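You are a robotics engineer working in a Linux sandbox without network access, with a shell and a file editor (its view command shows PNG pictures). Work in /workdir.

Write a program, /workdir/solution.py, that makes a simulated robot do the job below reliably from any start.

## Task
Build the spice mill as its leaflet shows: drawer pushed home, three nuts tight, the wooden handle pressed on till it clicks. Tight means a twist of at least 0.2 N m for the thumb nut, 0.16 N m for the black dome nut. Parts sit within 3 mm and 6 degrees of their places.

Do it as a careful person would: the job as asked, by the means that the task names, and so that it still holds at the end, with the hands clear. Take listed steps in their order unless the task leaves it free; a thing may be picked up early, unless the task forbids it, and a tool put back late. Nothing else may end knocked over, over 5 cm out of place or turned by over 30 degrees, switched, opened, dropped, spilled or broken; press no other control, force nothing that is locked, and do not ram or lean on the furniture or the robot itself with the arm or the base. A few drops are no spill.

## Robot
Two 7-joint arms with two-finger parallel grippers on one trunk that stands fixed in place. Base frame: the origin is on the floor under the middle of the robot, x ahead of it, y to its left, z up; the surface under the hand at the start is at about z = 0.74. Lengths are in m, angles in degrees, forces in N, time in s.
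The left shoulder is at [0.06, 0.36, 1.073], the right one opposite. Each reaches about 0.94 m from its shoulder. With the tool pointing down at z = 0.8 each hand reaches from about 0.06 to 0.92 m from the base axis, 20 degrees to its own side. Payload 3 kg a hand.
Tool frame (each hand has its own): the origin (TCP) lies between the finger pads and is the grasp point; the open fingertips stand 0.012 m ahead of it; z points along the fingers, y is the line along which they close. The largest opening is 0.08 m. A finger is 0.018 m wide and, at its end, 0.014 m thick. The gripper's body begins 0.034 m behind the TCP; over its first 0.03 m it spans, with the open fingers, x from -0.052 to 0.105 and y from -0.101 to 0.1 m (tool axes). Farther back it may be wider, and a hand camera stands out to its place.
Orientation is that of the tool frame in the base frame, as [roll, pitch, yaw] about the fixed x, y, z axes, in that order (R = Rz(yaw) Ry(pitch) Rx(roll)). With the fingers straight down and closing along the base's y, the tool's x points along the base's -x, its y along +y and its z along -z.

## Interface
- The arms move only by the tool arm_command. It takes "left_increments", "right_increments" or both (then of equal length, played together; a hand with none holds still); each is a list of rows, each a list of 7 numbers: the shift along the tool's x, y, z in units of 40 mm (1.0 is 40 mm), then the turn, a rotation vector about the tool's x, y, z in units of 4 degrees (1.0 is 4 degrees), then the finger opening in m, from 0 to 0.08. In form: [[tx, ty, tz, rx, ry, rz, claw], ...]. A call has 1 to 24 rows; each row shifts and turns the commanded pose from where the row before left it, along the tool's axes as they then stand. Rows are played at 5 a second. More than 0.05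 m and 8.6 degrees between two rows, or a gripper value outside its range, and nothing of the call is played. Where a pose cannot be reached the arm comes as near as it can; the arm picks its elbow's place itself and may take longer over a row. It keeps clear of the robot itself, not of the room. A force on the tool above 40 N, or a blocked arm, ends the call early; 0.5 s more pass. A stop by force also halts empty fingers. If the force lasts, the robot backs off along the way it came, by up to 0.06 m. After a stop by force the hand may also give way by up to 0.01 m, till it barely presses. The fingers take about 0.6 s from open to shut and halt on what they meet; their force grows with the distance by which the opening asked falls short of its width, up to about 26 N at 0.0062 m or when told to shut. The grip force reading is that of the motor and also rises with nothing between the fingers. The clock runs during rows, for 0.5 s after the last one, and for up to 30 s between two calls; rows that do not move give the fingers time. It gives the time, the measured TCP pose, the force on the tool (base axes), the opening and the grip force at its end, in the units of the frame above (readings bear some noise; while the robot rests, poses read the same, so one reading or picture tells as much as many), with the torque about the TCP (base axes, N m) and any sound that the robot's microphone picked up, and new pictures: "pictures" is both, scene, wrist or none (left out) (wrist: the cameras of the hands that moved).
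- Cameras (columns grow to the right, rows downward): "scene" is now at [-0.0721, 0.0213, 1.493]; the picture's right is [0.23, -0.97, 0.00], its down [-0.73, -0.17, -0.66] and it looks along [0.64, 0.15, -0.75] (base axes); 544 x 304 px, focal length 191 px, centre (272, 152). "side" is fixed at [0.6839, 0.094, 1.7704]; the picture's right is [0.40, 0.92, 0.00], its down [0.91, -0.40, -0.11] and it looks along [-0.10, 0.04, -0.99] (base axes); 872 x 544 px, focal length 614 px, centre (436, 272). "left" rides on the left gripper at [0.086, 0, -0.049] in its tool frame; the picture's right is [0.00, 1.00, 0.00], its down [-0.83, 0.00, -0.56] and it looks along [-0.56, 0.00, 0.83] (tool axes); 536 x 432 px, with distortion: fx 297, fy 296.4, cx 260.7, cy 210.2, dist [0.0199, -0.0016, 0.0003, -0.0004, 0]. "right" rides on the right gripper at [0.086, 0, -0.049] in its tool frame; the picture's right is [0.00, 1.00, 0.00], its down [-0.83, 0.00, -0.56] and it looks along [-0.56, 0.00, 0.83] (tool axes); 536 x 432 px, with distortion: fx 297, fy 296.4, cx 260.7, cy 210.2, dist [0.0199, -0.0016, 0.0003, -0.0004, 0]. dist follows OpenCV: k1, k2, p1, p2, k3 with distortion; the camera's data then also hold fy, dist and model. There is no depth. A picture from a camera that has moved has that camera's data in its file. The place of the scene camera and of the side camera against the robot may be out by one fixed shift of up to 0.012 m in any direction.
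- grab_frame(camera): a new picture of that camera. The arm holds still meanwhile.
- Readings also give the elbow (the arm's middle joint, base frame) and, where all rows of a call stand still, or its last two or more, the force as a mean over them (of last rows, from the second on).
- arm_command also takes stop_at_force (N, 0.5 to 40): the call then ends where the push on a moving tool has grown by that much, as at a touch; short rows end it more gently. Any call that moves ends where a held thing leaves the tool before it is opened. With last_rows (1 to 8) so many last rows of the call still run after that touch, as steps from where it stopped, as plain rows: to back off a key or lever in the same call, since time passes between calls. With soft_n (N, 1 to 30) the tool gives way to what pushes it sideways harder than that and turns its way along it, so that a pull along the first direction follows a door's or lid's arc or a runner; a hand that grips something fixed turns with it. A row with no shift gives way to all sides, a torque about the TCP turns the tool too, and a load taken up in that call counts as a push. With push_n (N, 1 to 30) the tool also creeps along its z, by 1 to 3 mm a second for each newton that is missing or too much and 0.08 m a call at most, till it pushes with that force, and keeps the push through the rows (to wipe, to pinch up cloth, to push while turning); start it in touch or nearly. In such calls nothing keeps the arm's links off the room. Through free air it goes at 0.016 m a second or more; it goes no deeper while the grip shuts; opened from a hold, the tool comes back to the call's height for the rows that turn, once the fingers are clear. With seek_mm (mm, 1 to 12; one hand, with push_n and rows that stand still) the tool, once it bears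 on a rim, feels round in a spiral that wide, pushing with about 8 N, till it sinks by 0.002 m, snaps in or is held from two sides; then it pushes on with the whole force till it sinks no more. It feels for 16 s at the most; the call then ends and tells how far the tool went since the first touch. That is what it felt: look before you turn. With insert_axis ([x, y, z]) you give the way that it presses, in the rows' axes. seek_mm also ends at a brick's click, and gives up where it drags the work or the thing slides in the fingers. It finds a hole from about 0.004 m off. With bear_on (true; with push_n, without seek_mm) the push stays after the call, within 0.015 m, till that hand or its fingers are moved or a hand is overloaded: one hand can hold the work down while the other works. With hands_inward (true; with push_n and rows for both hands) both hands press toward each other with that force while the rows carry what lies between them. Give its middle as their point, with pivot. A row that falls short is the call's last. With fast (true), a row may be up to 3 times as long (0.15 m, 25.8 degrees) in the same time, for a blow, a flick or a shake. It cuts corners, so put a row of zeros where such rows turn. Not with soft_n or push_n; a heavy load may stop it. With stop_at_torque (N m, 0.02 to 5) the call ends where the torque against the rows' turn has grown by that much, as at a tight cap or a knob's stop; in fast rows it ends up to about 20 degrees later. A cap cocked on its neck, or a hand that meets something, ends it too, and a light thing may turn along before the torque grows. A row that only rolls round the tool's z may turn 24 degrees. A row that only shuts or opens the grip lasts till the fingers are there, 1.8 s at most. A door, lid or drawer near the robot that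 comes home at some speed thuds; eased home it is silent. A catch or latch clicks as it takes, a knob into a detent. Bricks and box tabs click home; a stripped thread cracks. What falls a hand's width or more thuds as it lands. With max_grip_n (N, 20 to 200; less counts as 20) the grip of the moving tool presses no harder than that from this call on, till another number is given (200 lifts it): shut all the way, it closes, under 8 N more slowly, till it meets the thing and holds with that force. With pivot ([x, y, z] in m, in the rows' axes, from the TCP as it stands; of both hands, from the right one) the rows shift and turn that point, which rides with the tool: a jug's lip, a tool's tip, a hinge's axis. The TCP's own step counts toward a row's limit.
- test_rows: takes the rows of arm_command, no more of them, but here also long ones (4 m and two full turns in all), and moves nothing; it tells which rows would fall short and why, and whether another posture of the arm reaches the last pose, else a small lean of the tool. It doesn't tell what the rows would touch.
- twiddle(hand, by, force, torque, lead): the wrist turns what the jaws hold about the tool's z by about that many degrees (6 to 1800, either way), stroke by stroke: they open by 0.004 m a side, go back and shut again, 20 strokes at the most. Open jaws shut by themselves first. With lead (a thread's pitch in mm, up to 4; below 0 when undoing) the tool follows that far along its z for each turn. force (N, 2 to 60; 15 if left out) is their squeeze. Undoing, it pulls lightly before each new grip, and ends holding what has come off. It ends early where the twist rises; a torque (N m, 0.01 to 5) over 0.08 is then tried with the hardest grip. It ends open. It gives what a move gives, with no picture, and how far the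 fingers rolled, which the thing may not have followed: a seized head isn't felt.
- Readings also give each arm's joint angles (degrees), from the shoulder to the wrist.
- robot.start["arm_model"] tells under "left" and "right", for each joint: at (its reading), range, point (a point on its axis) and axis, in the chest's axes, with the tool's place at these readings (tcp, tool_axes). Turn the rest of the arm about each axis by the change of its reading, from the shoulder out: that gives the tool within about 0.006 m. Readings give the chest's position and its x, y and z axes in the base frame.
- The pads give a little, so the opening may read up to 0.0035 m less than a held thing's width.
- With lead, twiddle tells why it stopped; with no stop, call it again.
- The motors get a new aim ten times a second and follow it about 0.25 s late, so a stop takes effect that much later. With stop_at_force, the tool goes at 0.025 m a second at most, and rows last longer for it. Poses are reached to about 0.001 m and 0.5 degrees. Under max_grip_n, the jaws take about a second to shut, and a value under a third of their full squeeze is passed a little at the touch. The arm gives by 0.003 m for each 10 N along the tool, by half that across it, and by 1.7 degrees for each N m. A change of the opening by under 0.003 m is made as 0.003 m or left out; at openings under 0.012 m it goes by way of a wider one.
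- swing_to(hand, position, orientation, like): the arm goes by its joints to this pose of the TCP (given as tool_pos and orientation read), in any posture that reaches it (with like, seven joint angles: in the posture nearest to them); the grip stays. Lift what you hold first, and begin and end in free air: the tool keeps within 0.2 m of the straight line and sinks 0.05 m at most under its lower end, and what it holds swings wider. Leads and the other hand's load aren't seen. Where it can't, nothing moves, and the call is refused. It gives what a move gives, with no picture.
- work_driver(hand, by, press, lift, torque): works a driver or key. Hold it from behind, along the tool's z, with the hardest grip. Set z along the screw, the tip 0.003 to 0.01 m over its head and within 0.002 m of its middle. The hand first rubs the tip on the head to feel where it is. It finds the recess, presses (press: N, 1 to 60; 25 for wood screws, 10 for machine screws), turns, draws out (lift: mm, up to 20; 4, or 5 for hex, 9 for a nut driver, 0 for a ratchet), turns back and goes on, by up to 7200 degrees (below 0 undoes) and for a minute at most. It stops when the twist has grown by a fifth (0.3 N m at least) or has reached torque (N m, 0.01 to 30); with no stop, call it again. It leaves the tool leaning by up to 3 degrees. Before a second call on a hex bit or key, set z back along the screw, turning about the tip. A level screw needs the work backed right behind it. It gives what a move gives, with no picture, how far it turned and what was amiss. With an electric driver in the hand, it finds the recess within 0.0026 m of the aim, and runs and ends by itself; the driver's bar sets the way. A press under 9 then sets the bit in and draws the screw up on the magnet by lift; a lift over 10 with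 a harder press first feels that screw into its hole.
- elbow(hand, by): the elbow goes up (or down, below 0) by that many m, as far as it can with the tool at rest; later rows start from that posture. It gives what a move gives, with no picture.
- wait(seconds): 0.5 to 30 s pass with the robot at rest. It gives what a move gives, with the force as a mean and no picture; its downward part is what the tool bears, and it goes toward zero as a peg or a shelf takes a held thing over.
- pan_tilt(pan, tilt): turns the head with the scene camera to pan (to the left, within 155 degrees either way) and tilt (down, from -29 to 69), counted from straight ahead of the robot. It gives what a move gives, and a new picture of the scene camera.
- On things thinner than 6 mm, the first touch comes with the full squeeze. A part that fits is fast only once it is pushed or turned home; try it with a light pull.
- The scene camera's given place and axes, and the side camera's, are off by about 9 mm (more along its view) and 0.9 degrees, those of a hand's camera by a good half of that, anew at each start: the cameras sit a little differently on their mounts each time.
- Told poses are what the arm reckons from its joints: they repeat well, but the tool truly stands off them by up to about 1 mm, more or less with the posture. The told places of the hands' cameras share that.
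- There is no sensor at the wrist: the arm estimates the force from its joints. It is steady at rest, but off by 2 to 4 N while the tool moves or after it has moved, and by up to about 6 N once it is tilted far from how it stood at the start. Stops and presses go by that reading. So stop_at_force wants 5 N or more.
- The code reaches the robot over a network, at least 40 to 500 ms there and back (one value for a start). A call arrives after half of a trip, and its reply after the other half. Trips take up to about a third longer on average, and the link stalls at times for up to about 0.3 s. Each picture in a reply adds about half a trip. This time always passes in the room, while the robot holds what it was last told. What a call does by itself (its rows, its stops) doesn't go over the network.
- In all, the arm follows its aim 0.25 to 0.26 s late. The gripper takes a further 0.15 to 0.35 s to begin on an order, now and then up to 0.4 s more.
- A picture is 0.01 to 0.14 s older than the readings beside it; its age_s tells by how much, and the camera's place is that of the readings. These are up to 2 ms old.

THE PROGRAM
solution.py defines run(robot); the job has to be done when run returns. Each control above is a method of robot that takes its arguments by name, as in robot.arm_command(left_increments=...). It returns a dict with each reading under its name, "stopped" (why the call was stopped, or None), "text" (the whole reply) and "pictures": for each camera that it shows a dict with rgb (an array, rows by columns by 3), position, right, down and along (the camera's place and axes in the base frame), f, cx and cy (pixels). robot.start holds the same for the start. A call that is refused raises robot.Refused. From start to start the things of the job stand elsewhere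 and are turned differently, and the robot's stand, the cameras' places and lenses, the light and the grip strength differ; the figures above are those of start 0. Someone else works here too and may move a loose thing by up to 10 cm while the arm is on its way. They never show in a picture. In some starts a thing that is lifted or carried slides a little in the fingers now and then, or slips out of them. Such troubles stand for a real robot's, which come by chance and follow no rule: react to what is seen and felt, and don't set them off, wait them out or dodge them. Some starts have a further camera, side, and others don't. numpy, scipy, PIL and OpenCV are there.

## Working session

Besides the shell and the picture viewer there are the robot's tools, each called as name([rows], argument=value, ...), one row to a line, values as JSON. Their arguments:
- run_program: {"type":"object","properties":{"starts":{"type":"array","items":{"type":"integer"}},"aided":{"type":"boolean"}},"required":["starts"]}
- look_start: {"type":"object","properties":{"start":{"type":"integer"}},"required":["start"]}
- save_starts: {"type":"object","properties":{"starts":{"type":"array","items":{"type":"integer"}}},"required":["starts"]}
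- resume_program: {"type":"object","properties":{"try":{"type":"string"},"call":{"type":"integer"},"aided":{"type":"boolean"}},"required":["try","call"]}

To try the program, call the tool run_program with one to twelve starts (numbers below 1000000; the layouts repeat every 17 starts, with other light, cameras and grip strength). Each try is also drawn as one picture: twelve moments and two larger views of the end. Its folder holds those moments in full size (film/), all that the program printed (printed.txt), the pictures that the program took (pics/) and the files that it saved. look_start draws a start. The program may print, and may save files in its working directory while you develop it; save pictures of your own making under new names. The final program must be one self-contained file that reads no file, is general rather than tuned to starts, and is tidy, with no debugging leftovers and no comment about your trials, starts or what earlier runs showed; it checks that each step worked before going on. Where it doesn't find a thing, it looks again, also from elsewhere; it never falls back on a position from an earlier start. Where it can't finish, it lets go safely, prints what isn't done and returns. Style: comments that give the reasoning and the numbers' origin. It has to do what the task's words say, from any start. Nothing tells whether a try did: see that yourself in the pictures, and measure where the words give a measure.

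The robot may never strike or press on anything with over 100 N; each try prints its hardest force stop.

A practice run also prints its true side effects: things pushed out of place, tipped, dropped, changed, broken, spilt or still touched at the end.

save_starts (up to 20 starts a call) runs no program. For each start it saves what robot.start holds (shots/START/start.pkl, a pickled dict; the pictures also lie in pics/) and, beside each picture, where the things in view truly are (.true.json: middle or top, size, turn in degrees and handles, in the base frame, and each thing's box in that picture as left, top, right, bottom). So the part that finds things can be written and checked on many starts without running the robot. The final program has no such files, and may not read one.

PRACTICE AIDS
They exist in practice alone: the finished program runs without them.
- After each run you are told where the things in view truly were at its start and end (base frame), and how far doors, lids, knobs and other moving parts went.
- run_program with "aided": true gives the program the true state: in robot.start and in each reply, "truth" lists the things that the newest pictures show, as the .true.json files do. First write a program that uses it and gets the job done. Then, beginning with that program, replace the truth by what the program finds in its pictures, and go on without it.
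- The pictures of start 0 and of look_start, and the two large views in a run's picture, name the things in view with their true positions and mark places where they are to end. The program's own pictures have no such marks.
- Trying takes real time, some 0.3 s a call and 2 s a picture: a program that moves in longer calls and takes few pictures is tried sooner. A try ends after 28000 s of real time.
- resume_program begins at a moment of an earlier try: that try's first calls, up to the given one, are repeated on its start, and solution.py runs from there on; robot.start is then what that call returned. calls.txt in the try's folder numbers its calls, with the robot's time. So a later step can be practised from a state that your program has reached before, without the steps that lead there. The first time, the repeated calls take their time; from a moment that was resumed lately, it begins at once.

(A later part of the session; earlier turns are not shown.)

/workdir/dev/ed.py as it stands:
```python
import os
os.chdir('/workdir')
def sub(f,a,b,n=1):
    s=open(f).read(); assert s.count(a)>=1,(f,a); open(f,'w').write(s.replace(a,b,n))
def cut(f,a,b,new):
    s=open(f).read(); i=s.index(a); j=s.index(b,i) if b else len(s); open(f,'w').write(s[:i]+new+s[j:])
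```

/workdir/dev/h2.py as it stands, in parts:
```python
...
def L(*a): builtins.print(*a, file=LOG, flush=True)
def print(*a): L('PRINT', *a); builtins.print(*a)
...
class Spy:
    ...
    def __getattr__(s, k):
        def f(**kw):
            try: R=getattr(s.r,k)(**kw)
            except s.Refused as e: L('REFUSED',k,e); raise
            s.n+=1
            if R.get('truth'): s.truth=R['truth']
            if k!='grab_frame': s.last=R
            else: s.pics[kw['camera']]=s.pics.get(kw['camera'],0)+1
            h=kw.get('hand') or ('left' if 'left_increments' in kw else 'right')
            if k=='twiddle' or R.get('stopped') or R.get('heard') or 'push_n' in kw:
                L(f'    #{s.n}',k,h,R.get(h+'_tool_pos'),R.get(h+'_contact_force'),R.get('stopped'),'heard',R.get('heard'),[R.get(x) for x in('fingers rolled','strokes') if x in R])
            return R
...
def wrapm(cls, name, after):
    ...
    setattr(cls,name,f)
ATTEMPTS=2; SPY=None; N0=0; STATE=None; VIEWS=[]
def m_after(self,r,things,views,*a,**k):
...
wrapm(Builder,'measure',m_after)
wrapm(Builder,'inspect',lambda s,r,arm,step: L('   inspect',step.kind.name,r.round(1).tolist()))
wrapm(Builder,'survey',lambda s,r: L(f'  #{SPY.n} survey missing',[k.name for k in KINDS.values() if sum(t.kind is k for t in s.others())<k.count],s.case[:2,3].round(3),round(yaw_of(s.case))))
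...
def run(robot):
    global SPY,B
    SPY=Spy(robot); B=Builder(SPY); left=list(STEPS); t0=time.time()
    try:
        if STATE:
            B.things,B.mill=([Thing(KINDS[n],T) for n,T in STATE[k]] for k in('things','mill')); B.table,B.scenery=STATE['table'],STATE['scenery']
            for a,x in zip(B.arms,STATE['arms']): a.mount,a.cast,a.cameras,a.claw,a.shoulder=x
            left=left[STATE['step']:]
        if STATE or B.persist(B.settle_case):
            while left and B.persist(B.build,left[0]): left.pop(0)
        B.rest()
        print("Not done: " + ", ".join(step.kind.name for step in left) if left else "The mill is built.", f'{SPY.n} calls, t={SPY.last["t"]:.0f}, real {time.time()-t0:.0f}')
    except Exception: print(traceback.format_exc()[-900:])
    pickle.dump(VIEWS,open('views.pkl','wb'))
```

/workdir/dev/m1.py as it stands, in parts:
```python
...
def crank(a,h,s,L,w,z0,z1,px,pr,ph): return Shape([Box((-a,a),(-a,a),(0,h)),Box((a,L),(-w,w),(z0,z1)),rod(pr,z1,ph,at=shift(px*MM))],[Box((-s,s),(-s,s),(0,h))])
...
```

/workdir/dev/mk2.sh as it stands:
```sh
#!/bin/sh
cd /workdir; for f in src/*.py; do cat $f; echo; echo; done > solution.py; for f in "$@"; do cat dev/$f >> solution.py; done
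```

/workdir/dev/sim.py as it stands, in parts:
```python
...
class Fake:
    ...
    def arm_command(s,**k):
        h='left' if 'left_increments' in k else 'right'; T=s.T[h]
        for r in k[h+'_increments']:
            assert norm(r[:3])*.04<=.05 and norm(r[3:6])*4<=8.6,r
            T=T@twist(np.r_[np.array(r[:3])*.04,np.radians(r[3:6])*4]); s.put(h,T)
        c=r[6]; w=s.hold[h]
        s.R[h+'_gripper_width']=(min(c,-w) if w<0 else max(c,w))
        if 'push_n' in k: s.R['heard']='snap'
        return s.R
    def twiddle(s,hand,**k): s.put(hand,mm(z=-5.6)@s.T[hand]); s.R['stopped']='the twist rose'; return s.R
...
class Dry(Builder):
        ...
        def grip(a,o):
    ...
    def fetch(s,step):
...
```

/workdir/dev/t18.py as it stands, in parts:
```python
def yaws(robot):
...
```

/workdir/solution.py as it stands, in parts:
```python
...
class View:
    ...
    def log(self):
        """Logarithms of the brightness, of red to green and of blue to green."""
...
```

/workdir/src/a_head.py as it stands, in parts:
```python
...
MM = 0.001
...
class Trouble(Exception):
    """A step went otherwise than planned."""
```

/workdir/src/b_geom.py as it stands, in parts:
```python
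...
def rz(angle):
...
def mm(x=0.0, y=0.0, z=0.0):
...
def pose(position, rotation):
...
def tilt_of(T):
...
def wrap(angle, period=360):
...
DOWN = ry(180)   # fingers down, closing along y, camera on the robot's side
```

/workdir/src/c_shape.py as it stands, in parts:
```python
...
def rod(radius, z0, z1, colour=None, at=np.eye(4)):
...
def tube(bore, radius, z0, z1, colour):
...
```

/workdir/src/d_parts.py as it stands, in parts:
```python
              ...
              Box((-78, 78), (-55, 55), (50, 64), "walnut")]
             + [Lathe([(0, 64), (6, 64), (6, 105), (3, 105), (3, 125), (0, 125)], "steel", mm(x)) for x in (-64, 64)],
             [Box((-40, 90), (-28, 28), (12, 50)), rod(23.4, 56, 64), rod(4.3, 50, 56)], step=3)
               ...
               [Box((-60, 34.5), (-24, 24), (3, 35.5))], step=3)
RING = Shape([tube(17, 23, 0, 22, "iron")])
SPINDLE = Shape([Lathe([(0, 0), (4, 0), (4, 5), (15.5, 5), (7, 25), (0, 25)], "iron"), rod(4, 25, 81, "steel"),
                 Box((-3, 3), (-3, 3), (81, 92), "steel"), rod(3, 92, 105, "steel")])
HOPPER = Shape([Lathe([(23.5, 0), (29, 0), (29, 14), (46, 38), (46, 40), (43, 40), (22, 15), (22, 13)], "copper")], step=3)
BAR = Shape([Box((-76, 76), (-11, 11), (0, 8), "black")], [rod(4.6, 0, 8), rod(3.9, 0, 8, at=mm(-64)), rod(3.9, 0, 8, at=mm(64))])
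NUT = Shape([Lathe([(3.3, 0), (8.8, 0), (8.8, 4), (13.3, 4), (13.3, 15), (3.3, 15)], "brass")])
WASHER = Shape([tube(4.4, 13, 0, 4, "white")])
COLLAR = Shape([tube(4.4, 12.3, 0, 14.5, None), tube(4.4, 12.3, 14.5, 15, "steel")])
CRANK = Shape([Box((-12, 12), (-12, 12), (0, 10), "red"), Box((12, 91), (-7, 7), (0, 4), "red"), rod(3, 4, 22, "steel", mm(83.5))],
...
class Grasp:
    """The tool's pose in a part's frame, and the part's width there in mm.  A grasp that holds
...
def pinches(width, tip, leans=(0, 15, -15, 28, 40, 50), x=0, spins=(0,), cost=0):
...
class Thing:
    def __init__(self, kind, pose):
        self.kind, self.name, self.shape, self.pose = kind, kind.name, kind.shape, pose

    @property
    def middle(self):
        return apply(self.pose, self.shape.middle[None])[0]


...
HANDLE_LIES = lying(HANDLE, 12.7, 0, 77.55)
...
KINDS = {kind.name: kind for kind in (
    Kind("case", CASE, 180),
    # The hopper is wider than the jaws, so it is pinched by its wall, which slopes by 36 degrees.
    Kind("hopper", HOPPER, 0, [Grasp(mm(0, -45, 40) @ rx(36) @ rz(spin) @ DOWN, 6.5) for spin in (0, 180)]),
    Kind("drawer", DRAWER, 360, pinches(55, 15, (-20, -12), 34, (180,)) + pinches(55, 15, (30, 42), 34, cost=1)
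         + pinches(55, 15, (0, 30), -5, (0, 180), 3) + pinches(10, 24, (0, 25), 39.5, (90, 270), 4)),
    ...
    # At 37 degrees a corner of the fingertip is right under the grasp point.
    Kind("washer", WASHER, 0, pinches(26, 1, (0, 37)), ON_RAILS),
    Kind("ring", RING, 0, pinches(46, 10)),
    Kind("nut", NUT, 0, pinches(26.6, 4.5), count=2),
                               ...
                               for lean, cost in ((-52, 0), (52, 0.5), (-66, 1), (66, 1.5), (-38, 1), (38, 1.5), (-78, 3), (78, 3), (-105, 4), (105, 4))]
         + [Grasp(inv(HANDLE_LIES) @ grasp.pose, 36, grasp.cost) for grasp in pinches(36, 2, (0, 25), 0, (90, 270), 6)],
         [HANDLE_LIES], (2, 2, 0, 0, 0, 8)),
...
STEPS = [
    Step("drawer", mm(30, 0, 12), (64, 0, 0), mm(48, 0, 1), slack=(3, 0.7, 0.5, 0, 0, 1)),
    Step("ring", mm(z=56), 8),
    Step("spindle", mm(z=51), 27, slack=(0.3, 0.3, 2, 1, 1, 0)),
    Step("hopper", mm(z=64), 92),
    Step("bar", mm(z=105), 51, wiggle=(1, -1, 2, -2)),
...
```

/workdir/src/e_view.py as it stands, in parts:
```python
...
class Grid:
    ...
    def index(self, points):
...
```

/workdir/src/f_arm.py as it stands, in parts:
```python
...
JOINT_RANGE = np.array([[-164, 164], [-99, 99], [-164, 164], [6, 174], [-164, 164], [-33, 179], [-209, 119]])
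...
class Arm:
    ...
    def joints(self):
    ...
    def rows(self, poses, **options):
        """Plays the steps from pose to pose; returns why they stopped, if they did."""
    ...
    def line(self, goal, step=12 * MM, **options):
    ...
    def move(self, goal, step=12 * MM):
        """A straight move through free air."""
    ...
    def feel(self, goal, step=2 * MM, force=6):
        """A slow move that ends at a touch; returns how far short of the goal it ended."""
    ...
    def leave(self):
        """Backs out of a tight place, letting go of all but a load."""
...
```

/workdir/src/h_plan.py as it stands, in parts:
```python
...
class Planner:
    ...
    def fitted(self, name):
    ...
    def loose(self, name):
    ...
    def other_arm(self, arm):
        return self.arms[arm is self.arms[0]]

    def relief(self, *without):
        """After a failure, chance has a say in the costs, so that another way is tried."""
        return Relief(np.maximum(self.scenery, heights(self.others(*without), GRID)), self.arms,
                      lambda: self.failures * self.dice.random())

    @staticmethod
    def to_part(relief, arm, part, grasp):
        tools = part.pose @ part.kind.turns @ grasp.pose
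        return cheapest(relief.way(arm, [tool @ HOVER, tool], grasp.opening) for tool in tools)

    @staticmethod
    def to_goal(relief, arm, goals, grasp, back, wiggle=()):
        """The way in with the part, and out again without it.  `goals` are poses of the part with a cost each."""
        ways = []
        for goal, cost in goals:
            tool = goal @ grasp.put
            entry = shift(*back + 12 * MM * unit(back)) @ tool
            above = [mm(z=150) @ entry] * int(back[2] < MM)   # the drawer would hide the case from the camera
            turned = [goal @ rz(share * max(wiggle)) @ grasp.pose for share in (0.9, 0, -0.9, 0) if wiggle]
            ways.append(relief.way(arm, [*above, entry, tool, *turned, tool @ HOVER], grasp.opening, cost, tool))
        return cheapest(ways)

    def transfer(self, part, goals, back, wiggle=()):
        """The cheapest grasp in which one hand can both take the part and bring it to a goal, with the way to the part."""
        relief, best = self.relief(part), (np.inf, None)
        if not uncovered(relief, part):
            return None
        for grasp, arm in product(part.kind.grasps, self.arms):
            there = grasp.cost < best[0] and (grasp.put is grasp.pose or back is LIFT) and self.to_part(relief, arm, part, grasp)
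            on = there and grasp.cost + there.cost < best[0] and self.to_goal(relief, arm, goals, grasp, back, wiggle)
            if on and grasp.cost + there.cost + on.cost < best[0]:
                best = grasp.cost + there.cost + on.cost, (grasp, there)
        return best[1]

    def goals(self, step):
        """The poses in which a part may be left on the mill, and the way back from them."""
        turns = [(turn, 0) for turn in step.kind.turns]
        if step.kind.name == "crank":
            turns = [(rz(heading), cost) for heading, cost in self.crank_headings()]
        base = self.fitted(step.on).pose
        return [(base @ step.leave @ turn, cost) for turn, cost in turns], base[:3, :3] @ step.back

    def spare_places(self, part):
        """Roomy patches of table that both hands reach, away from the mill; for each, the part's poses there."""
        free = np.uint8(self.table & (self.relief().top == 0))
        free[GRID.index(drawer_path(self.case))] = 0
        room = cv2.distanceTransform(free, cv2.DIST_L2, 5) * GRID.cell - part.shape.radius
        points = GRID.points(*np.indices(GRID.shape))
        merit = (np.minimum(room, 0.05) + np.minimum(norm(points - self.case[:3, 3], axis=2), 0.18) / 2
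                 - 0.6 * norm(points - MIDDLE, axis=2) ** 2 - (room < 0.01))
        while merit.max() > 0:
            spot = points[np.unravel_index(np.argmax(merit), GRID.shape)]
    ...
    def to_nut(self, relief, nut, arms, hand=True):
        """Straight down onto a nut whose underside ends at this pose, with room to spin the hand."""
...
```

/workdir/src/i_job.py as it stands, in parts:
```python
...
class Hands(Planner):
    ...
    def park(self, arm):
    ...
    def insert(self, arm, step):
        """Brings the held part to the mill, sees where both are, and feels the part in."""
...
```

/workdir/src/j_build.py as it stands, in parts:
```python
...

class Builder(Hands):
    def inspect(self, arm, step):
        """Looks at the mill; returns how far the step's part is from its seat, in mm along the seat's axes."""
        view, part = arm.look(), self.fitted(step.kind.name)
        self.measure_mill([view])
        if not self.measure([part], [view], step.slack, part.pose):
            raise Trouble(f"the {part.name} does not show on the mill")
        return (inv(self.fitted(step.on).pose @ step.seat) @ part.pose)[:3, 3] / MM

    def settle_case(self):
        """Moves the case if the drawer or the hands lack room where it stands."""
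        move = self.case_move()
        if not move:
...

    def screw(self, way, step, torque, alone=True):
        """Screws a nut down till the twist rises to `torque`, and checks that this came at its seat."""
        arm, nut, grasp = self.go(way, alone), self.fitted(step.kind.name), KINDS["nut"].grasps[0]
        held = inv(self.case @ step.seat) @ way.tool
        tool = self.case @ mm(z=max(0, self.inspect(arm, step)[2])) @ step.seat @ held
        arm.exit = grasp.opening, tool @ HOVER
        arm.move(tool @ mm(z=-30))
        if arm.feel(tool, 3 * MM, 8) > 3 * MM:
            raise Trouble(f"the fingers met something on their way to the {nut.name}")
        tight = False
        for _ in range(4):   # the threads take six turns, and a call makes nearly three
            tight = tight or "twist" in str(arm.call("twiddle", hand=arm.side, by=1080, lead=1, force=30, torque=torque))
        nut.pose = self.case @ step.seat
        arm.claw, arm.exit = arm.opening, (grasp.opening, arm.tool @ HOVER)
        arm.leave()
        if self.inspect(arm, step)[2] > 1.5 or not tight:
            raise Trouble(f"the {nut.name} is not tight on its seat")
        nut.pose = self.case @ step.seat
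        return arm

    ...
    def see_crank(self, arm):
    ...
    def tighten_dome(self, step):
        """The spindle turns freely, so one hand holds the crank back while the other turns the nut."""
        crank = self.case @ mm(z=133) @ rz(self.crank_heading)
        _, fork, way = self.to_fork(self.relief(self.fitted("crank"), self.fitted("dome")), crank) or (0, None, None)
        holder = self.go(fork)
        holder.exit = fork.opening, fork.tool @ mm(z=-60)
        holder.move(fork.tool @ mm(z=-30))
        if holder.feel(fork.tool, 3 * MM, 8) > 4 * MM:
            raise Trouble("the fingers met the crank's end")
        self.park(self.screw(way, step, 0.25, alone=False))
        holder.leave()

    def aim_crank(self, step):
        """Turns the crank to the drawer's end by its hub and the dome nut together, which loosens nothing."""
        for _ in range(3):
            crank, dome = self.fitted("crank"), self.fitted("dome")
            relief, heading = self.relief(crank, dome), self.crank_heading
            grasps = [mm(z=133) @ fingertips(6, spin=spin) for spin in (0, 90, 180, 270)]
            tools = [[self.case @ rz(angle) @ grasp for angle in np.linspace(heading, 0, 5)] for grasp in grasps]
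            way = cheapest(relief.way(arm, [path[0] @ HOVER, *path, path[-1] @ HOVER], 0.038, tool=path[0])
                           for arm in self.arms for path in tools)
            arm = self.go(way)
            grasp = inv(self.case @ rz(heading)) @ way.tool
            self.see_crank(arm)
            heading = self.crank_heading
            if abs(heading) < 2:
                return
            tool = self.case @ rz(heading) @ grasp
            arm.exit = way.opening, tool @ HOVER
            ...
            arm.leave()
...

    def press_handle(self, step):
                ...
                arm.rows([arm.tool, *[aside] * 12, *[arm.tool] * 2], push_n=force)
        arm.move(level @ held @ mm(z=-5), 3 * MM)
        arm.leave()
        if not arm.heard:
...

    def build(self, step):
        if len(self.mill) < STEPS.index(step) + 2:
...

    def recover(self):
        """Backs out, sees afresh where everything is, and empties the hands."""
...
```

View /workdir/pics/q.png

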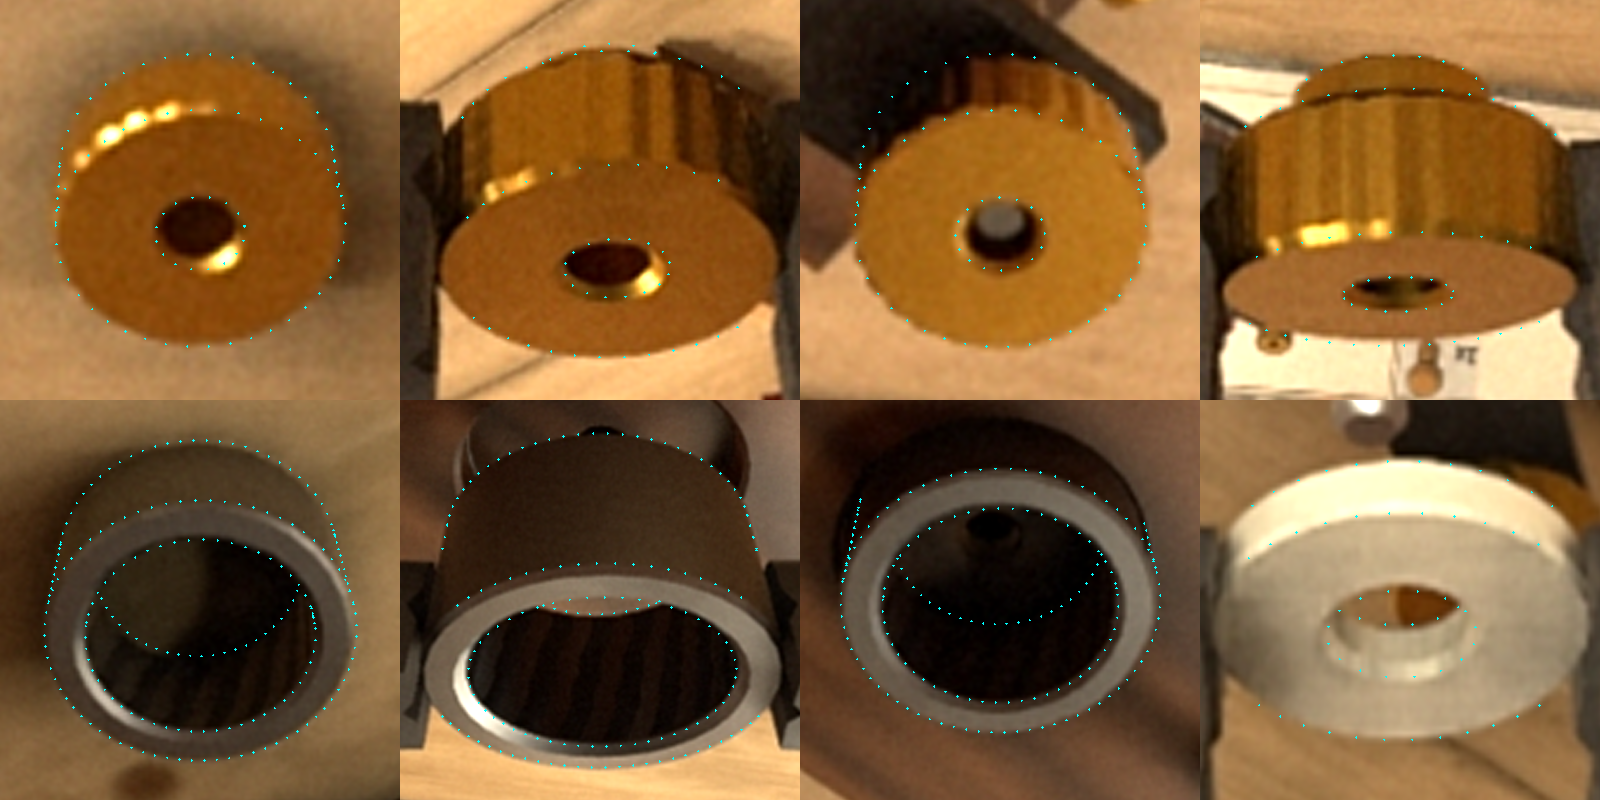

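```bash
cd /workdir && cat > /tmp/e.py <<'E'
exec(open('/workdir/dev/ed.py').read())
P='src/d_parts.py'
sub(P,'(3, 105), (3, 125), (0, 125)]','(3, 105), (3, 124), (0, 124)]')
sub(P,'tube(17, 23, 0, 22, "iron")','tube(17.2, 22.7, 0, 21, "iron")')
sub(P,'rod(3, 92, 105, "steel")','rod(3, 92, 104, "steel")')
sub(P,'[(3.3, 0), (8.8, 0), (8.8, 4), (13.3, 4), (13.3, 15), (3.3, 15)]','[(4, 0), (7.3, 0), (7.3, 5.2), (12.9, 5.2), (12.9, 15), (4, 15)]')
sub(P,'tube(4.4, 13, 0, 4, "white")','tube(5, 13, 0, 4, "white")')
sub(P,'[tube(4.4, 12.3, 0, 14.5, None), tube(4.4, 12.3, 14.5, 15, "steel")]','[tube(4.7, 12.3, 0, 15, None), tube(4.7, 12.3, 15, 15.5, "steel")]')
sub(P,'''[Grasp(inv(HANDLE_LIES) @ grasp.pose, 36, grasp.cost) for grasp in pinches(36, 2,''','''[Grasp(inv(HANDLE_LIES) @ grasp.pose, 38, grasp.cost) for grasp in pinches(38, 2,''')
sub(P,'pinches(55, 15,','pinches(56, 15,',3)
sub(P,'pinches(46, 10)','pinches(45.5, 10)')
sub(P,'pinches(26, 1, (0, 37))','pinches(25.5, 1, (0, 37))')
J='src/j_build.py'
cut(J,'    def screw(self','    @property\n    def crank_heading','''    @staticmethod
    def wrench(arm, torque):
        """Turns a nut slowly with the hardest grip; returns whether the twist rose to `torque`."""
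        arm.claw = arm.opening
        if arm.signs[6] * (arm.joints[6] - JOINT_RANGE[6].mean()) > 0:   # the last joint needs room ahead
            arm.move(arm.tool @ rz(-70))
        arm.grip(0)
        return "torque" in str(arm.rows(arm.tool @ rz(np.arange(0, 49, 2)), stop_at_torque=torque))

    def screw(self, way, step, torque, alone=True, ease=0):
        """Screws a nut down till the twist rises to `torque`, turns back by `ease` degrees, and checks that it is at its seat."""
        arm, nut, grasp = self.go(way, alone), self.fitted(step.kind.name), KINDS["nut"].grasps[0]
        held = inv(self.case @ step.seat) @ way.tool
        tool = self.case @ mm(z=max(0, self.inspect(arm, step)[2])) @ step.seat @ held
        arm.exit = grasp.opening, tool @ HOVER
        arm.move(tool @ mm(z=-30))
        if arm.feel(tool, 3 * MM, 8) > 3 * MM:
            raise Trouble(f"the fingers met something on their way to the {nut.name}")
        # The threads take six turns, and a call makes nearly three.  Its quick strokes
        # overshoot, so they are kept light, and the last bit is done slowly.
        tight = False
        for call in range(4):
            if not tight and (arm.call("twiddle", hand=arm.side, by=1080, lead=1, force=20, torque=0.05) or call > 1):
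                tight = self.wrench(arm, torque)
        if tight and ease:
            arm.rows(arm.tool @ rz(np.linspace(0, -ease, 6)))
        nut.pose = self.case @ step.seat
        arm.exit = grasp.opening, arm.tool @ HOVER
        arm.leave()
        if self.inspect(arm, step)[2] > 2 or not tight:
            raise Trouble(f"the {nut.name} is not tight on its seat")
        nut.pose = self.case @ step.seat
        return arm

    def tighten_nut(self, step):
        way = self.to_nut(self.relief(self.fitted("nut")), self.case @ step.seat, self.arms)
        self.screw(way, step, 0.28)   # 0.08 N m more than is asked, since the wrist's reading is that rough

''')
sub(J,'''        self.park(self.screw(way, step, 0.25, alone=False))''','''        # Turning back takes the spindle's square to the middle of its play in the crank.
        self.park(self.screw(way, step, 0.24, alone=False, ease=10))''')
sub(J,'''        arm.move(level @ held @ mm(z=-5), 3 * MM)
        arm.leave()''','''        arm.line(level @ held @ mm(z=-12), 3 * MM)   # the arm's give comes off this way back
        arm.leave()''')
cut(J,'    def build(self','    def recover(self','''    def check(self, step):
        """Sees that the part went as far as it should.  If not, it counts as loose again."""
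        arm = self.near or self.go(self.to_nut(self.relief(), self.case @ mm(z=175), self.arms))
        part, off = self.fitted(step.kind.name), self.inspect(arm, step) - (inv(step.seat) @ step.leave)[:3, 3] / MM
        if off[2] > 3.5:
            self.things.append(self.mill.pop())
            raise Trouble(f"the {part.name} stands {off[2]:.0f} mm too high")
        if part.name in ("crank", "dome"):
            self.see_crank(arm)
        elif part.name != "drawer":   # its seat places it more truly than a picture can
            part.pose = self.fitted(step.on).pose @ step.leave

    def build(self, step):
        self.near = None
        if len(self.mill) < STEPS.index(step) + 2:
            self.near, self.finished = self.fetch(step), 0
            self.arms[0].heard = self.arms[1].heard = False
            self.insert(self.near, step)
        finish = {"drawer": [self.push_drawer], "nut": [self.tighten_nut], "dome": [self.tighten_dome, self.aim_crank],
                  "handle": [self.press_handle, self.aim_crank]}.get(step.kind.name, [])
        for work in [self.check, *finish][self.finished:]:
            work(step)
            self.finished += 1

''')
sub(J,'''class Builder(Hands):
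''','''class Builder(Hands):
    near = None    # the arm that has just let go of a part on the mill
    finished = 0   # how many pieces of work on that part are done

''')
sub(J,'relief, heading = self.relief(crank, dome), self.crank_heading','relief, heading = self.relief(crank, dome), self.crank_heading')
sub('dev/sim.py',"""        if 'push_n' in k: s.R['heard']='snap'""","""        if 'push_n' in k: s.R['heard']='snap'
        if 'stop_at_torque' in k: s.R['stopped']='torque'""")
H='dev/h2.py'
sub(H,"""            if k=='twiddle' or R.get('stopped') or R.get('heard') or 'push_n' in kw:
                L(f'    #{s.n}',k,h,R.get(h+'_tool_pos'),R.get(h+'_contact_force'),R.get('stopped'),'heard',R.get('heard'),[R.get(x) for x in('fingers rolled','strokes') if x in R])""",
"""            st=R.get('stopped')
            if k=='twiddle' or (st and 'force on the tool changed' not in st) or R.get('heard') or 'push_n' in kw:
                L(f'    #{s.n}',k,h,R.get(h+'_contact_force'),st and st[:110],R.get('heard') or '',R.get('fingers rolled',''))""")
sub(H,"""wrapm(Builder,'inspect',""","""def yaws():
    t={x['name']:x['yaw'] for x in SPY.truth}; d,s,c,m=(t.get(n,np.nan) for n in('black dome nut','mill spindle','red crank','mill case'))
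    return f'd-s {wrap(d-s):.0f} s-c {wrap(s-c,90):.0f} c-m {wrap(c-m):.0f}'
wrapm(Builder,'see_crank',lambda s,r,*a: L('   crank',round(s.crank_heading,1),yaws()))
wrapm(Builder,'inspect',""")
sub(H,"ATTEMPTS=2;","ATTEMPTS=4;")
sub(H,"t0=time.time()\n    try:","t0=time.process_time()\n    try:")
sub(H,"real {time.time()-t0:.0f}","cpu {time.process_time()-t0:.0f}")
E
python /tmp/e.py && cd dev && cat > q.py <<'E'
exec(open('sim.py').read().split("if __name__")[0])
st=ld(glob.glob('/workdir/runs/029*')[0]+'/state11.pkl'); F=Fake(4); P=Dry(F)
P.things,P.mill=([Thing(KINDS[n],T) for n,T in st[k]] for k in('things','mill')); P.table,P.scenery=st['table'],st['scenery']
h=P.loose('handle')[0]; R=P.relief(h); goals,back=P.goals(STEPS[-1]); print(h.pose.round(2))
for g in h.kind.grasps:
    print(round(tilt_of(g.pose@DOWN)),g.cost,[(lambda w:w and (round(w.cost,1),round(tilt_of(w.tool@DOWN))))(P.to_part(R,a,h,g)) for a in P.arms],[(lambda w:w and round(w.cost,1))(P.to_goal(R,a,goals,g,back)) for a in P.arms])
E
python q.py
```

```text
[[ 0.1   0.89  0.45  0.69]
 [-0.19  0.47 -0.86  0.11]
 [-0.98  0.    0.22  0.75]
 [ 0.    0.    0.    1.  ]]
52 0 [None, None] [np.float64(2.0), np.float64(0.7)]
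52 0.5 [None, None] [np.float64(0.7), np.float64(0.2)]
66 1 [None, None] [None, np.float64(0.7)]
38 1 [None, None] [np.float64(0.6), np.float64(0.6)]
66 1.5 [None, None] [np.float64(0.9), np.float64(0.2)]
38 1.5 [None, None] [np.float64(0.3), np.float64(0.1)]
78 3 [None, None] [None, np.float64(0.8)]
78 3 [None, None] [np.float64(1.1), np.float64(0.3)]
105 4 [None, None] [None, None]
105 4 [(np.float64(0.9), 27), None] [None, np.float64(0.9)]
78 6.0 [(np.float64(0.2), 0), (np.float64(1.8), 0)] [None, None]
78 6.0 [(np.float64(2.4), 0), (np.float64(4.4), 0)] [None, None]
79 7.0 [(np.float64(0.2), 10), (np.float64(0.7), 5)] [None, None]
79 7.0 [(np.float64(0.4), 25), (np.float64(1.4), 10)] [None, None]
```

```bash
cd /workdir && dev/mk2.sh h2.py && python -c "import ast;ast.parse(open('solution.py').read())" && cat > dev/short.sh <<'E'
#!/bin/sh
# the unusual lines of a run's log
for d in /workdir/runs/$1*; do echo "## $(basename $d)"; awk '
/^==/ {step=$4; next}
/PRINT|REFUSED|case move|set down|survey missing \[.[a-z]|NO |Traceback/ {print step": "substr($0,1,150); next}
/feel short/ {if ($4>3) printf "%s:f%s ", step, $4; next}
/twiddle/ {printf "tw%s ", $NF; next}
/arm_command|swing_to/ {if ($0 !~ /torque/) print step": "substr($0,1,170); next}
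/   crank / {last=$0}
END {print last}' $d/log.txt; done
E
chmod +x dev/short.sh
```

```text
(no output)
```

run_program(starts=[0,2,7,15], aided=true)

```text
start 0: the program ran to its end; ended at 428 s after 200 calls; force stops 0; side effects: none; picture: runs/033_start0/film.png
truly, at the start (base frame, m): mill case middle [0.585, 0.084, 0.802], turned -80.0 degrees; mill drawer middle [0.514, -0.1, 0.758], turned 93.0 degrees; grinding ring middle [0.689, 0.303, 0.751], turned -73.0 degrees; mill spindle middle [0.728, 0.156, 0.792], turned 79.0 degrees; copper hopper middle [0.43, 0.184, 0.76], turned 43.0 degrees; bridge bar middle [0.641, -0.142, 0.758], turned -91.0 degrees; nylon washer middle [0.757, -0.115, 0.756], turned -91.0 degrees; steel collar middle [0.751, 0.425, 0.748], turned -64.0 degrees; red crank middle [0.777, -0.14, 0.762], turned -122.0 degrees; thumb nut middle [0.577, 0.236, 0.747], turned 72.0 degrees; thumb nut middle [0.47, 0.429, 0.747], turned -26.0 degrees; black dome nut middle [0.659, 0.378, 0.751], turned -41.0 degrees; wooden crank handle middle [0.717, 0.056, 0.753], turned 128.0 degrees; brass post middle [0.5, -0.319, 0.787], turned -90.0 degrees; mill parts rest middle [0.696, -0.143, 0.747], turned -91.0 degrees; spindle holder middle [0.505, 0.35, 0.749], turned -90.0 degrees
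truly, at the end (base frame, m): mill case middle [0.571, 0.119, 0.802], turned -42.0 degrees; mill drawer middle [0.514, -0.1, 0.758], turned 93.0 degrees; grinding ring middle [0.689, 0.303, 0.751], turned -73.0 degrees; mill spindle middle [0.728, 0.156, 0.792], turned 79.0 degrees; copper hopper middle [0.43, 0.184, 0.76], turned 43.0 degrees; bridge bar middle [0.641, -0.142, 0.758], turned -91.0 degrees; nylon washer middle [0.757, -0.115, 0.756], turned -91.0 degrees; steel collar middle [0.751, 0.425, 0.748], turned -64.0 degrees; red crank middle [0.777, -0.14, 0.762], turned -122.0 degrees; thumb nut middle [0.577, 0.236, 0.747], turned 72.0 degrees; thumb nut middle [0.47, 0.429, 0.747], turned -26.0 degrees; black dome nut middle [0.659, 0.378, 0.751], turned -41.0 degrees; wooden crank handle middle [0.717, 0.056, 0.753], turned 128.0 degrees; brass post middle [0.5, -0.363, 0.787], turned -90.0 degrees; brass post middle [0.5, -0.319, 0.787], turned -90.0 degrees; brass post middle [0.5, -0.407, 0.787], turned -90.0 degrees
Attempt 1 failed: no hand can get at the drawer.
Attempt 2 failed: no hand can get at the drawer.
Attempt 3 failed: no hand can get at the drawer.
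Attempt 4 failed: no hand can get at the drawer.
Not done: drawer, ring, spindle, hopper, bar, nut, nut, washer, collar, crank, dome, handle 200 calls, t=428, cpu 251

start 2: the program ran to its end; ended at 2631 s after 999 calls; force stops 1, the hardest at 40 N; side effects: none; picture: runs/033_start2/film.png
truly, at the start (base frame, m): mill case middle [0.48, 0.229, 0.802], turned -69.0 degrees; mill drawer middle [0.401, 0.021, 0.758], turned 156.0 degrees; grinding ring middle [0.664, 0.179, 0.751], turned -7.0 degrees; mill spindle middle [0.555, 0.477, 0.792], turned -56.0 degrees; copper hopper middle [0.84, 0.546, 0.76], turned -19.0 degrees; bridge bar middle [0.651, -0.005, 0.758], turned -104.0 degrees; nylon washer middle [0.77, -0.003, 0.756], turned -104.0 degrees; steel collar middle [0.737, 0.497, 0.748], turned 134.0 degrees; red crank middle [0.731, -0.083, 0.761], turned -104.0 degrees; thumb nut middle [0.669, 0.495, 0.747], turned -137.0 degrees; thumb nut middle [0.598, 0.162, 0.747], turned 46.0 degrees; black dome nut middle [0.899, 0.429, 0.751], turned -152.0 degrees; wooden crank handle middle [0.651, 0.245, 0.753], turned -162.0 degrees; mill parts rest middle [0.704, -0.018, 0.747], turned -104.0 degrees; spindle holder middle [0.596, 0.443, 0.749], turned -103.0 degrees; brass post middle [0.55, -0.219, 0.787], turned -90.0 degrees
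truly, at the end (base frame, m): mill case middle [0.509, 0.256, 0.802], turned -80.0 degrees; mill drawer middle [0.515, 0.226, 0.77], turned -80.0 degrees; grinding ring middle [0.508, 0.256, 0.807], turned 9.0 degrees; mill spindle middle [0.508, 0.257, 0.843], turned -170.0 degrees; copper hopper middle [0.508, 0.256, 0.824], turned 66.0 degrees; bridge bar middle [0.508, 0.256, 0.849], turned -80.0 degrees; nylon washer middle [0.508, 0.256, 0.855], turned -80.0 degrees; steel collar middle [0.508, 0.257, 0.865], turned 166.0 degrees; red crank middle [0.514, 0.219, 0.883], turned -81.0 degrees; thumb nut middle [0.498, 0.318, 0.86], turned -132.0 degrees; thumb nut middle [0.52, 0.194, 0.86], turned 49.0 degrees; black dome nut middle [0.508, 0.257, 0.895], turned 73.0 degrees; wooden crank handle middle [0.521, 0.176, 0.894], turned 7.0 degrees; brass post middle [0.55, -0.351, 0.787], turned -90.0 degrees; brass post middle [0.55, -0.307, 0.787], turned -90.0 degrees
Attempt 1 failed: no hand has room to get there.
Attempt 2 failed: the drawer is not home.
Attempt 1 failed: the spindle does not go on.
Attempt 2 failed: the spindle does not go on.
Attempt 1 failed: the nut is not tight on its seat.
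Attempt 1 failed: the nut is not tight on its seat.
Attempt 1 failed: the collar is not where it was.
Attempt 1 failed: the dome is not tight on its seat.
The mill is built. 999 calls, t=2631, cpu 200

start 7: the program ran to its end; ended at 1831 s after 540 calls; force stops 0; side effects: none; picture: runs/033_start7/film.png
truly, at the start (base frame, m): mill case middle [0.733, 0.12, 0.802], turned -13.0 degrees; mill drawer middle [0.56, -0.123, 0.758], turned 128.0 degrees; grinding ring middle [0.596, 0.283, 0.751], turned 143.0 degrees; mill spindle middle [0.514, 0.388, 0.792], turned 130.0 degrees; copper hopper middle [0.757, 0.312, 0.76], turned -165.0 degrees; bridge bar middle [0.75, -0.079, 0.758], turned -94.0 degrees; nylon washer middle [0.867, -0.057, 0.756], turned -94.0 degrees; steel collar middle [0.758, 0.5, 0.748], turned 30.0 degrees; red crank middle [0.539, 0.11, 0.751], turned 145.0 degrees; thumb nut middle [0.701, 0.406, 0.747], turned -3.0 degrees; thumb nut middle [0.677, 0.466, 0.747], turned 36.0 degrees; black dome nut middle [0.846, -0.011, 0.751], turned -90.0 degrees; wooden crank handle middle [0.681, 0.002, 0.753], turned 81.0 degrees; spindle holder middle [0.605, 0.4, 0.749], turned -90.0 degrees; brass post middle [0.6, -0.269, 0.787], turned -90.0 degrees; brass post middle [0.6, -0.313, 0.787], turned -90.0 degrees
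truly, at the end (base frame, m): mill case middle [0.406, 0.119, 0.802], turned -43.0 degrees; mill drawer middle [0.428, 0.098, 0.77], turned -43.0 degrees; grinding ring middle [0.407, 0.119, 0.807], turned 133.0 degrees; mill spindle middle [0.405, 0.119, 0.843], turned 49.0 degrees; copper hopper middle [0.406, 0.119, 0.824], turned -58.0 degrees; bridge bar middle [0.405, 0.119, 0.849], turned -43.0 degrees; nylon washer middle [0.405, 0.119, 0.855], turned -40.0 degrees; steel collar middle [0.405, 0.119, 0.865], turned -161.0 degrees; red crank middle [0.434, 0.092, 0.883], turned -43.0 degrees; thumb nut middle [0.36, 0.162, 0.862], turned -1.0 degrees; thumb nut middle [0.452, 0.076, 0.86], turned 43.0 degrees; black dome nut middle [0.406, 0.119, 0.894], turned -80.0 degrees; wooden crank handle middle [0.466, 0.063, 0.894], turned -39.0 degrees
Attempt 1 failed: the fingers did not close on the drawer.
Attempt 1 failed: the nut is not tight on its seat.
The mill is built. 540 calls, t=1831, cpu 131

start 15: the program ran to its end; ended at 1014 s after 615 calls; force stops 0; side effects: none; picture: runs/033_start15/film.png
truly, at the start (base frame, m): mill case middle [0.464, 0.091, 0.802], turned -95.0 degrees; mill drawer middle [0.451, -0.132, 0.758], turned -158.0 degrees; grinding ring middle [0.577, 0.301, 0.751], turned 113.0 degrees; mill spindle middle [0.513, 0.43, 0.792], turned -72.0 degrees; copper hopper middle [0.629, 0.167, 0.76], turned 127.0 degrees; bridge bar middle [0.603, -0.08, 0.758], turned -66.0 degrees; nylon washer middle [0.696, -0.006, 0.756], turned -66.0 degrees; steel collar middle [0.428, 0.27, 0.748], turned 100.0 degrees; red crank middle [0.788, 0.021, 0.761], turned -93.0 degrees; thumb nut middle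 [0.781, 0.06, 0.747], turned 108.0 degrees; thumb nut middle [0.667, 0.455, 0.747], turned 85.0 degrees; black dome nut middle [0.763, 0.388, 0.751], turned -156.0 degrees; wooden crank handle middle [0.764, 0.167, 0.753], turned -34.0 degrees; spindle holder middle [0.505, 0.35, 0.749], turned -90.0 degrees; mill parts rest middle [0.653, -0.058, 0.747], turned -66.0 degrees; brass post middle [0.5, -0.319, 0.787], turned -90.0 degrees
truly, at the end (base frame, m): mill case middle [0.45, 0.059, 0.802], turned -57.0 degrees; mill drawer middle [0.467, 0.034, 0.77], turned -57.0 degrees; grinding ring middle [0.45, 0.059, 0.807], turned 126.0 degrees; mill spindle middle [0.45, 0.059, 0.843], turned -83.0 degrees; copper hopper middle [0.451, 0.057, 0.824], turned 100.0 degrees; bridge bar middle [0.451, 0.059, 0.849], turned -58.0 degrees; nylon washer middle [0.696, -0.006, 0.756], turned -66.0 degrees; steel collar middle [0.428, 0.27, 0.748], turned 100.0 degrees; red crank middle [0.788, 0.021, 0.761], turned -93.0 degrees; thumb nut middle [0.781, 0.06, 0.747], turned 108.0 degrees; thumb nut middle [0.484, 0.006, 0.864], turned 11.0 degrees; black dome nut middle [0.763, 0.388, 0.751], turned -156.0 degrees; wooden crank handle middle [0.641, 0.044, 0.753], turned -30.0 degrees; brass post middle [0.5, -0.363, 0.787], turned -90.0 degrees; brass post middle [0.5, -0.319, 0.787], turned -90.0 degrees; brass post middle [0.5, -0.407, 0.787], turned -90.0 degrees
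Attempt 1 failed: the ring slipped out of the fingers.
Attempt 1 failed: the nut does not go on.
Attempt 2 failed: the nut does not go on.
Attempt 3 failed: the nut does not go on.
Attempt 4 failed: the nut is not where it was.
Not done: nut, washer, collar, crank, dome, handle 615 calls, t=1014, cpu 136
```

```bash
cd /workdir; dev/short.sh 033
```

```text
## 033_start0
case:   case move (array([0.57, 0.12]), -45, 'right')
drawer: PRINT Attempt 1 failed: no hand can get at the drawer.
drawer: PRINT Attempt 2 failed: no hand can get at the drawer.
drawer: PRINT Attempt 3 failed: no hand can get at the drawer.
drawer: PRINT Attempt 4 failed: no hand can get at the drawer.
drawer: PRINT Not done: drawer, ring, spindle, hopper, bar, nut, nut, washer, collar, crank, dome, handle 200 calls, t=428, cpu 251

## 033_start15
case:   #46 survey missing ['handle'] [0.464 0.09 ] -95
case:   case move (array([0.45, 0.06]), -60, 'right')
drawer:f57.9 drawer:f57.8 drawer:f5.6 ring:     #100 swing_to left [-13.2, -19.4, 10.9] stopped (left hand): the held thing left the tool; the commanded pose is now the measured one  
ring: PRINT Attempt 1 failed: the ring slipped out of the fingers.
ring:   #148 survey missing ['handle'] [0.45 0.06] -58
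spindle:f6.3 nut:f6.0 nut:f6.0 nut:f7.6 nut:f6.9 tw449.0 tw248.0 nut:f9.9 nut:f10.0 nut:f9.9 nut:f10.1 nut:f10.1 nut:f10.0 nut:f9.9 nut:f9.9 nut:f9.4 nut:f9.2 nut:f9.7 nut:f9.9 nut:f9.7 nut:f10.1 nut:f9.7 nut:f9.8 nut:f9.5 nut:f9.4 nut: PRINT Attempt 1 failed: the nut does not go on.
nut:   #372 survey missing ['nut', 'handle'] [0.451 0.059] -58
nut:   #378 set down
nut:f10.9 nut:f11.1 nut:f10.9 nut:f11.0 nut:f11.0 nut:f10.9 nut:f11.0 nut:f10.8 nut:f10.7 nut:f10.0 nut:f10.2 nut:f10.2 nut:f10.8 nut:f10.8 nut:f10.5 nut:f10.4 nut:f10.3 nut:f10.6 nut: PRINT Attempt 2 failed: the nut does not go on.
nut:   #488 survey missing ['nut', 'handle'] [0.451 0.059] -57
nut:f5.2 nut:   #494 set down
nut:f9.3 nut:f9.4 nut:f9.1 nut:f9.2 nut:f9.1 nut:f9.3 nut:f9.3 nut:f9.4 nut:f8.9 nut:f8.6 nut:f8.7 nut:f8.4 nut:f8.4 nut:f9.0 nut:f9.0 nut:f9.2 nut:f9.0 nut:f9.0 nut: PRINT Attempt 3 failed: the nut does not go on.
nut:   #606 survey missing ['nut', 'handle'] [0.451 0.059] -58
nut:   #612 set down
nut:    #614 measure nutx1 1v edge 0.13 col 0.41 NO err [-148.8, -6.8, 0.5] tilt 0/0
nut: PRINT Attempt 4 failed: the nut is not where it was.
nut: PRINT Not done: nut, washer, collar, crank, dome, handle 615 calls, t=1014, cpu 136

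## 033_start2
case:   case move (array([0.51 , 0.255]), -75, 'left')
case:     #54 arm_command left [-3.4, -1.2, 7.2] stopped in row 1 (left hand): the force on the tool passed its limit at 40 N (the readings are from after the   
drawer: PRINT Attempt 1 failed: no hand has room to get there.
drawer:f7.9 drawer: PRINT Attempt 2 failed: the drawer is not home.
drawer:f3.6 spindle:f22.0 spindle:f21.8 spindle:f21.5 spindle:f21.6 spindle:f21.6 spindle:f21.9 spindle:f21.7 spindle:f21.9 spindle:f21.7 spindle:f5.2 spindle:f5.3 spindle:f5.3 spindle:f5.6 spindle:f5.6 spindle:f5.5 spindle:f5.6 spindle:f5.7 spindle:f5.4 spindle: PRINT Attempt 1 failed: the spindle does not go on.
spindle:   #314 survey missing ['spindle'] [0.509 0.255] -80
spindle:   #320 set down
spindle:f6.6 spindle:f6.7 spindle:f6.8 spindle:f6.7 spindle:f6.7 spindle:f6.5 spindle:f6.6 spindle:f6.5 spindle:f6.4 spindle:f5.5 spindle:f5.4 spindle:f6.4 spindle:f6.3 spindle:f6.6 spindle:f6.4 spindle:f6.3 spindle:f6.3 spindle:f6.2 spindle: PRINT Attempt 2 failed: the spindle does not go on.
spindle:   #431 survey missing ['spindle'] [0.509 0.255] -80
spindle:   #437 set down
spindle:f22.5 spindle:f22.6 tw410.0 tw530.0 tw12.0 tw360.0 nut: PRINT Attempt 1 failed: the nut is not tight on its seat.
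tw441.0 tw257.0 nut:f7.3 nut:f8.1 tw212.0 tw184.0 tw298.0 tw342.0 nut: PRINT Attempt 1 failed: the nut is not tight on its seat.
tw265.0 tw509.0 tw131.0 tw1.0 collar:    #720 measure collarx1 1v edge 0.07 col 0.08 NO err [46.2, 37.7, -0.2] tilt 0/0
collar: PRINT Attempt 1 failed: the collar is not where it was.
collar:    #767 measure collarx1 5v edge 0.08 col 0.08 NO err [46.2, 37.7, -0.2] tilt 0/0
crank:f8.8 crank:f7.8 crank:f8.0 crank:f7.8 tw331.0 tw419.0 tw780.0 tw440.0 dome: PRINT Attempt 1 failed: the dome is not tight on its seat.
tw65.0 handle:f13.8 handle:f13.8 handle:f13.8 handle:f13.9 handle:f14.0 handle:f13.6 handle:f13.9 handle:f13.8 handle:f13.7 handle:f14.0 handle:f11.8 handle:     #993 arm_command left [-2.9, 1.3, 27.7] None snap 
handle: PRINT The mill is built. 999 calls, t=2631, cpu 200
   crank -1.9 d-s -117 s-c 1 c-m -1
## 033_start7
case:   case move (array([0.405, 0.12 ]), -45, 'left')
drawer: PRINT Attempt 1 failed: the fingers did not close on the drawer.
drawer:    #118 measure drawerx1 5v edge 0.07 col 0.30 NO err [65.6, -38.1, -0.2] yaw 0.4 tilt 0/0
drawer:   #132 set down
spindle:f21.9 spindle:f22.9 spindle:f22.9 spindle:f23.0 spindle:f21.7 spindle:f21.1 spindle:f6.9 spindle:f6.5 spindle:f6.1 spindle:f6.6 nut:f6.4 nut:f6.4 nut:f6.5 tw490.0 tw369.0 tw355.0 tw583.0 nut: PRINT Attempt 1 failed: the nut is not tight on its seat.
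tw200.0 nut:f5.8 tw75.0 tw342.0 tw289.0 tw589.0 crank:f8.5 crank:f9.2 crank:f9.6 crank:f9.4 tw841.0 tw421.0 tw559.0 tw244.0 handle:     #527 arm_command right [-2.7, -4.0, 25.5] None snap 
handle: PRINT The mill is built. 540 calls, t=1831, cpu 131
   crank -0.9 d-s -129 s-c 2 c-m 0
```

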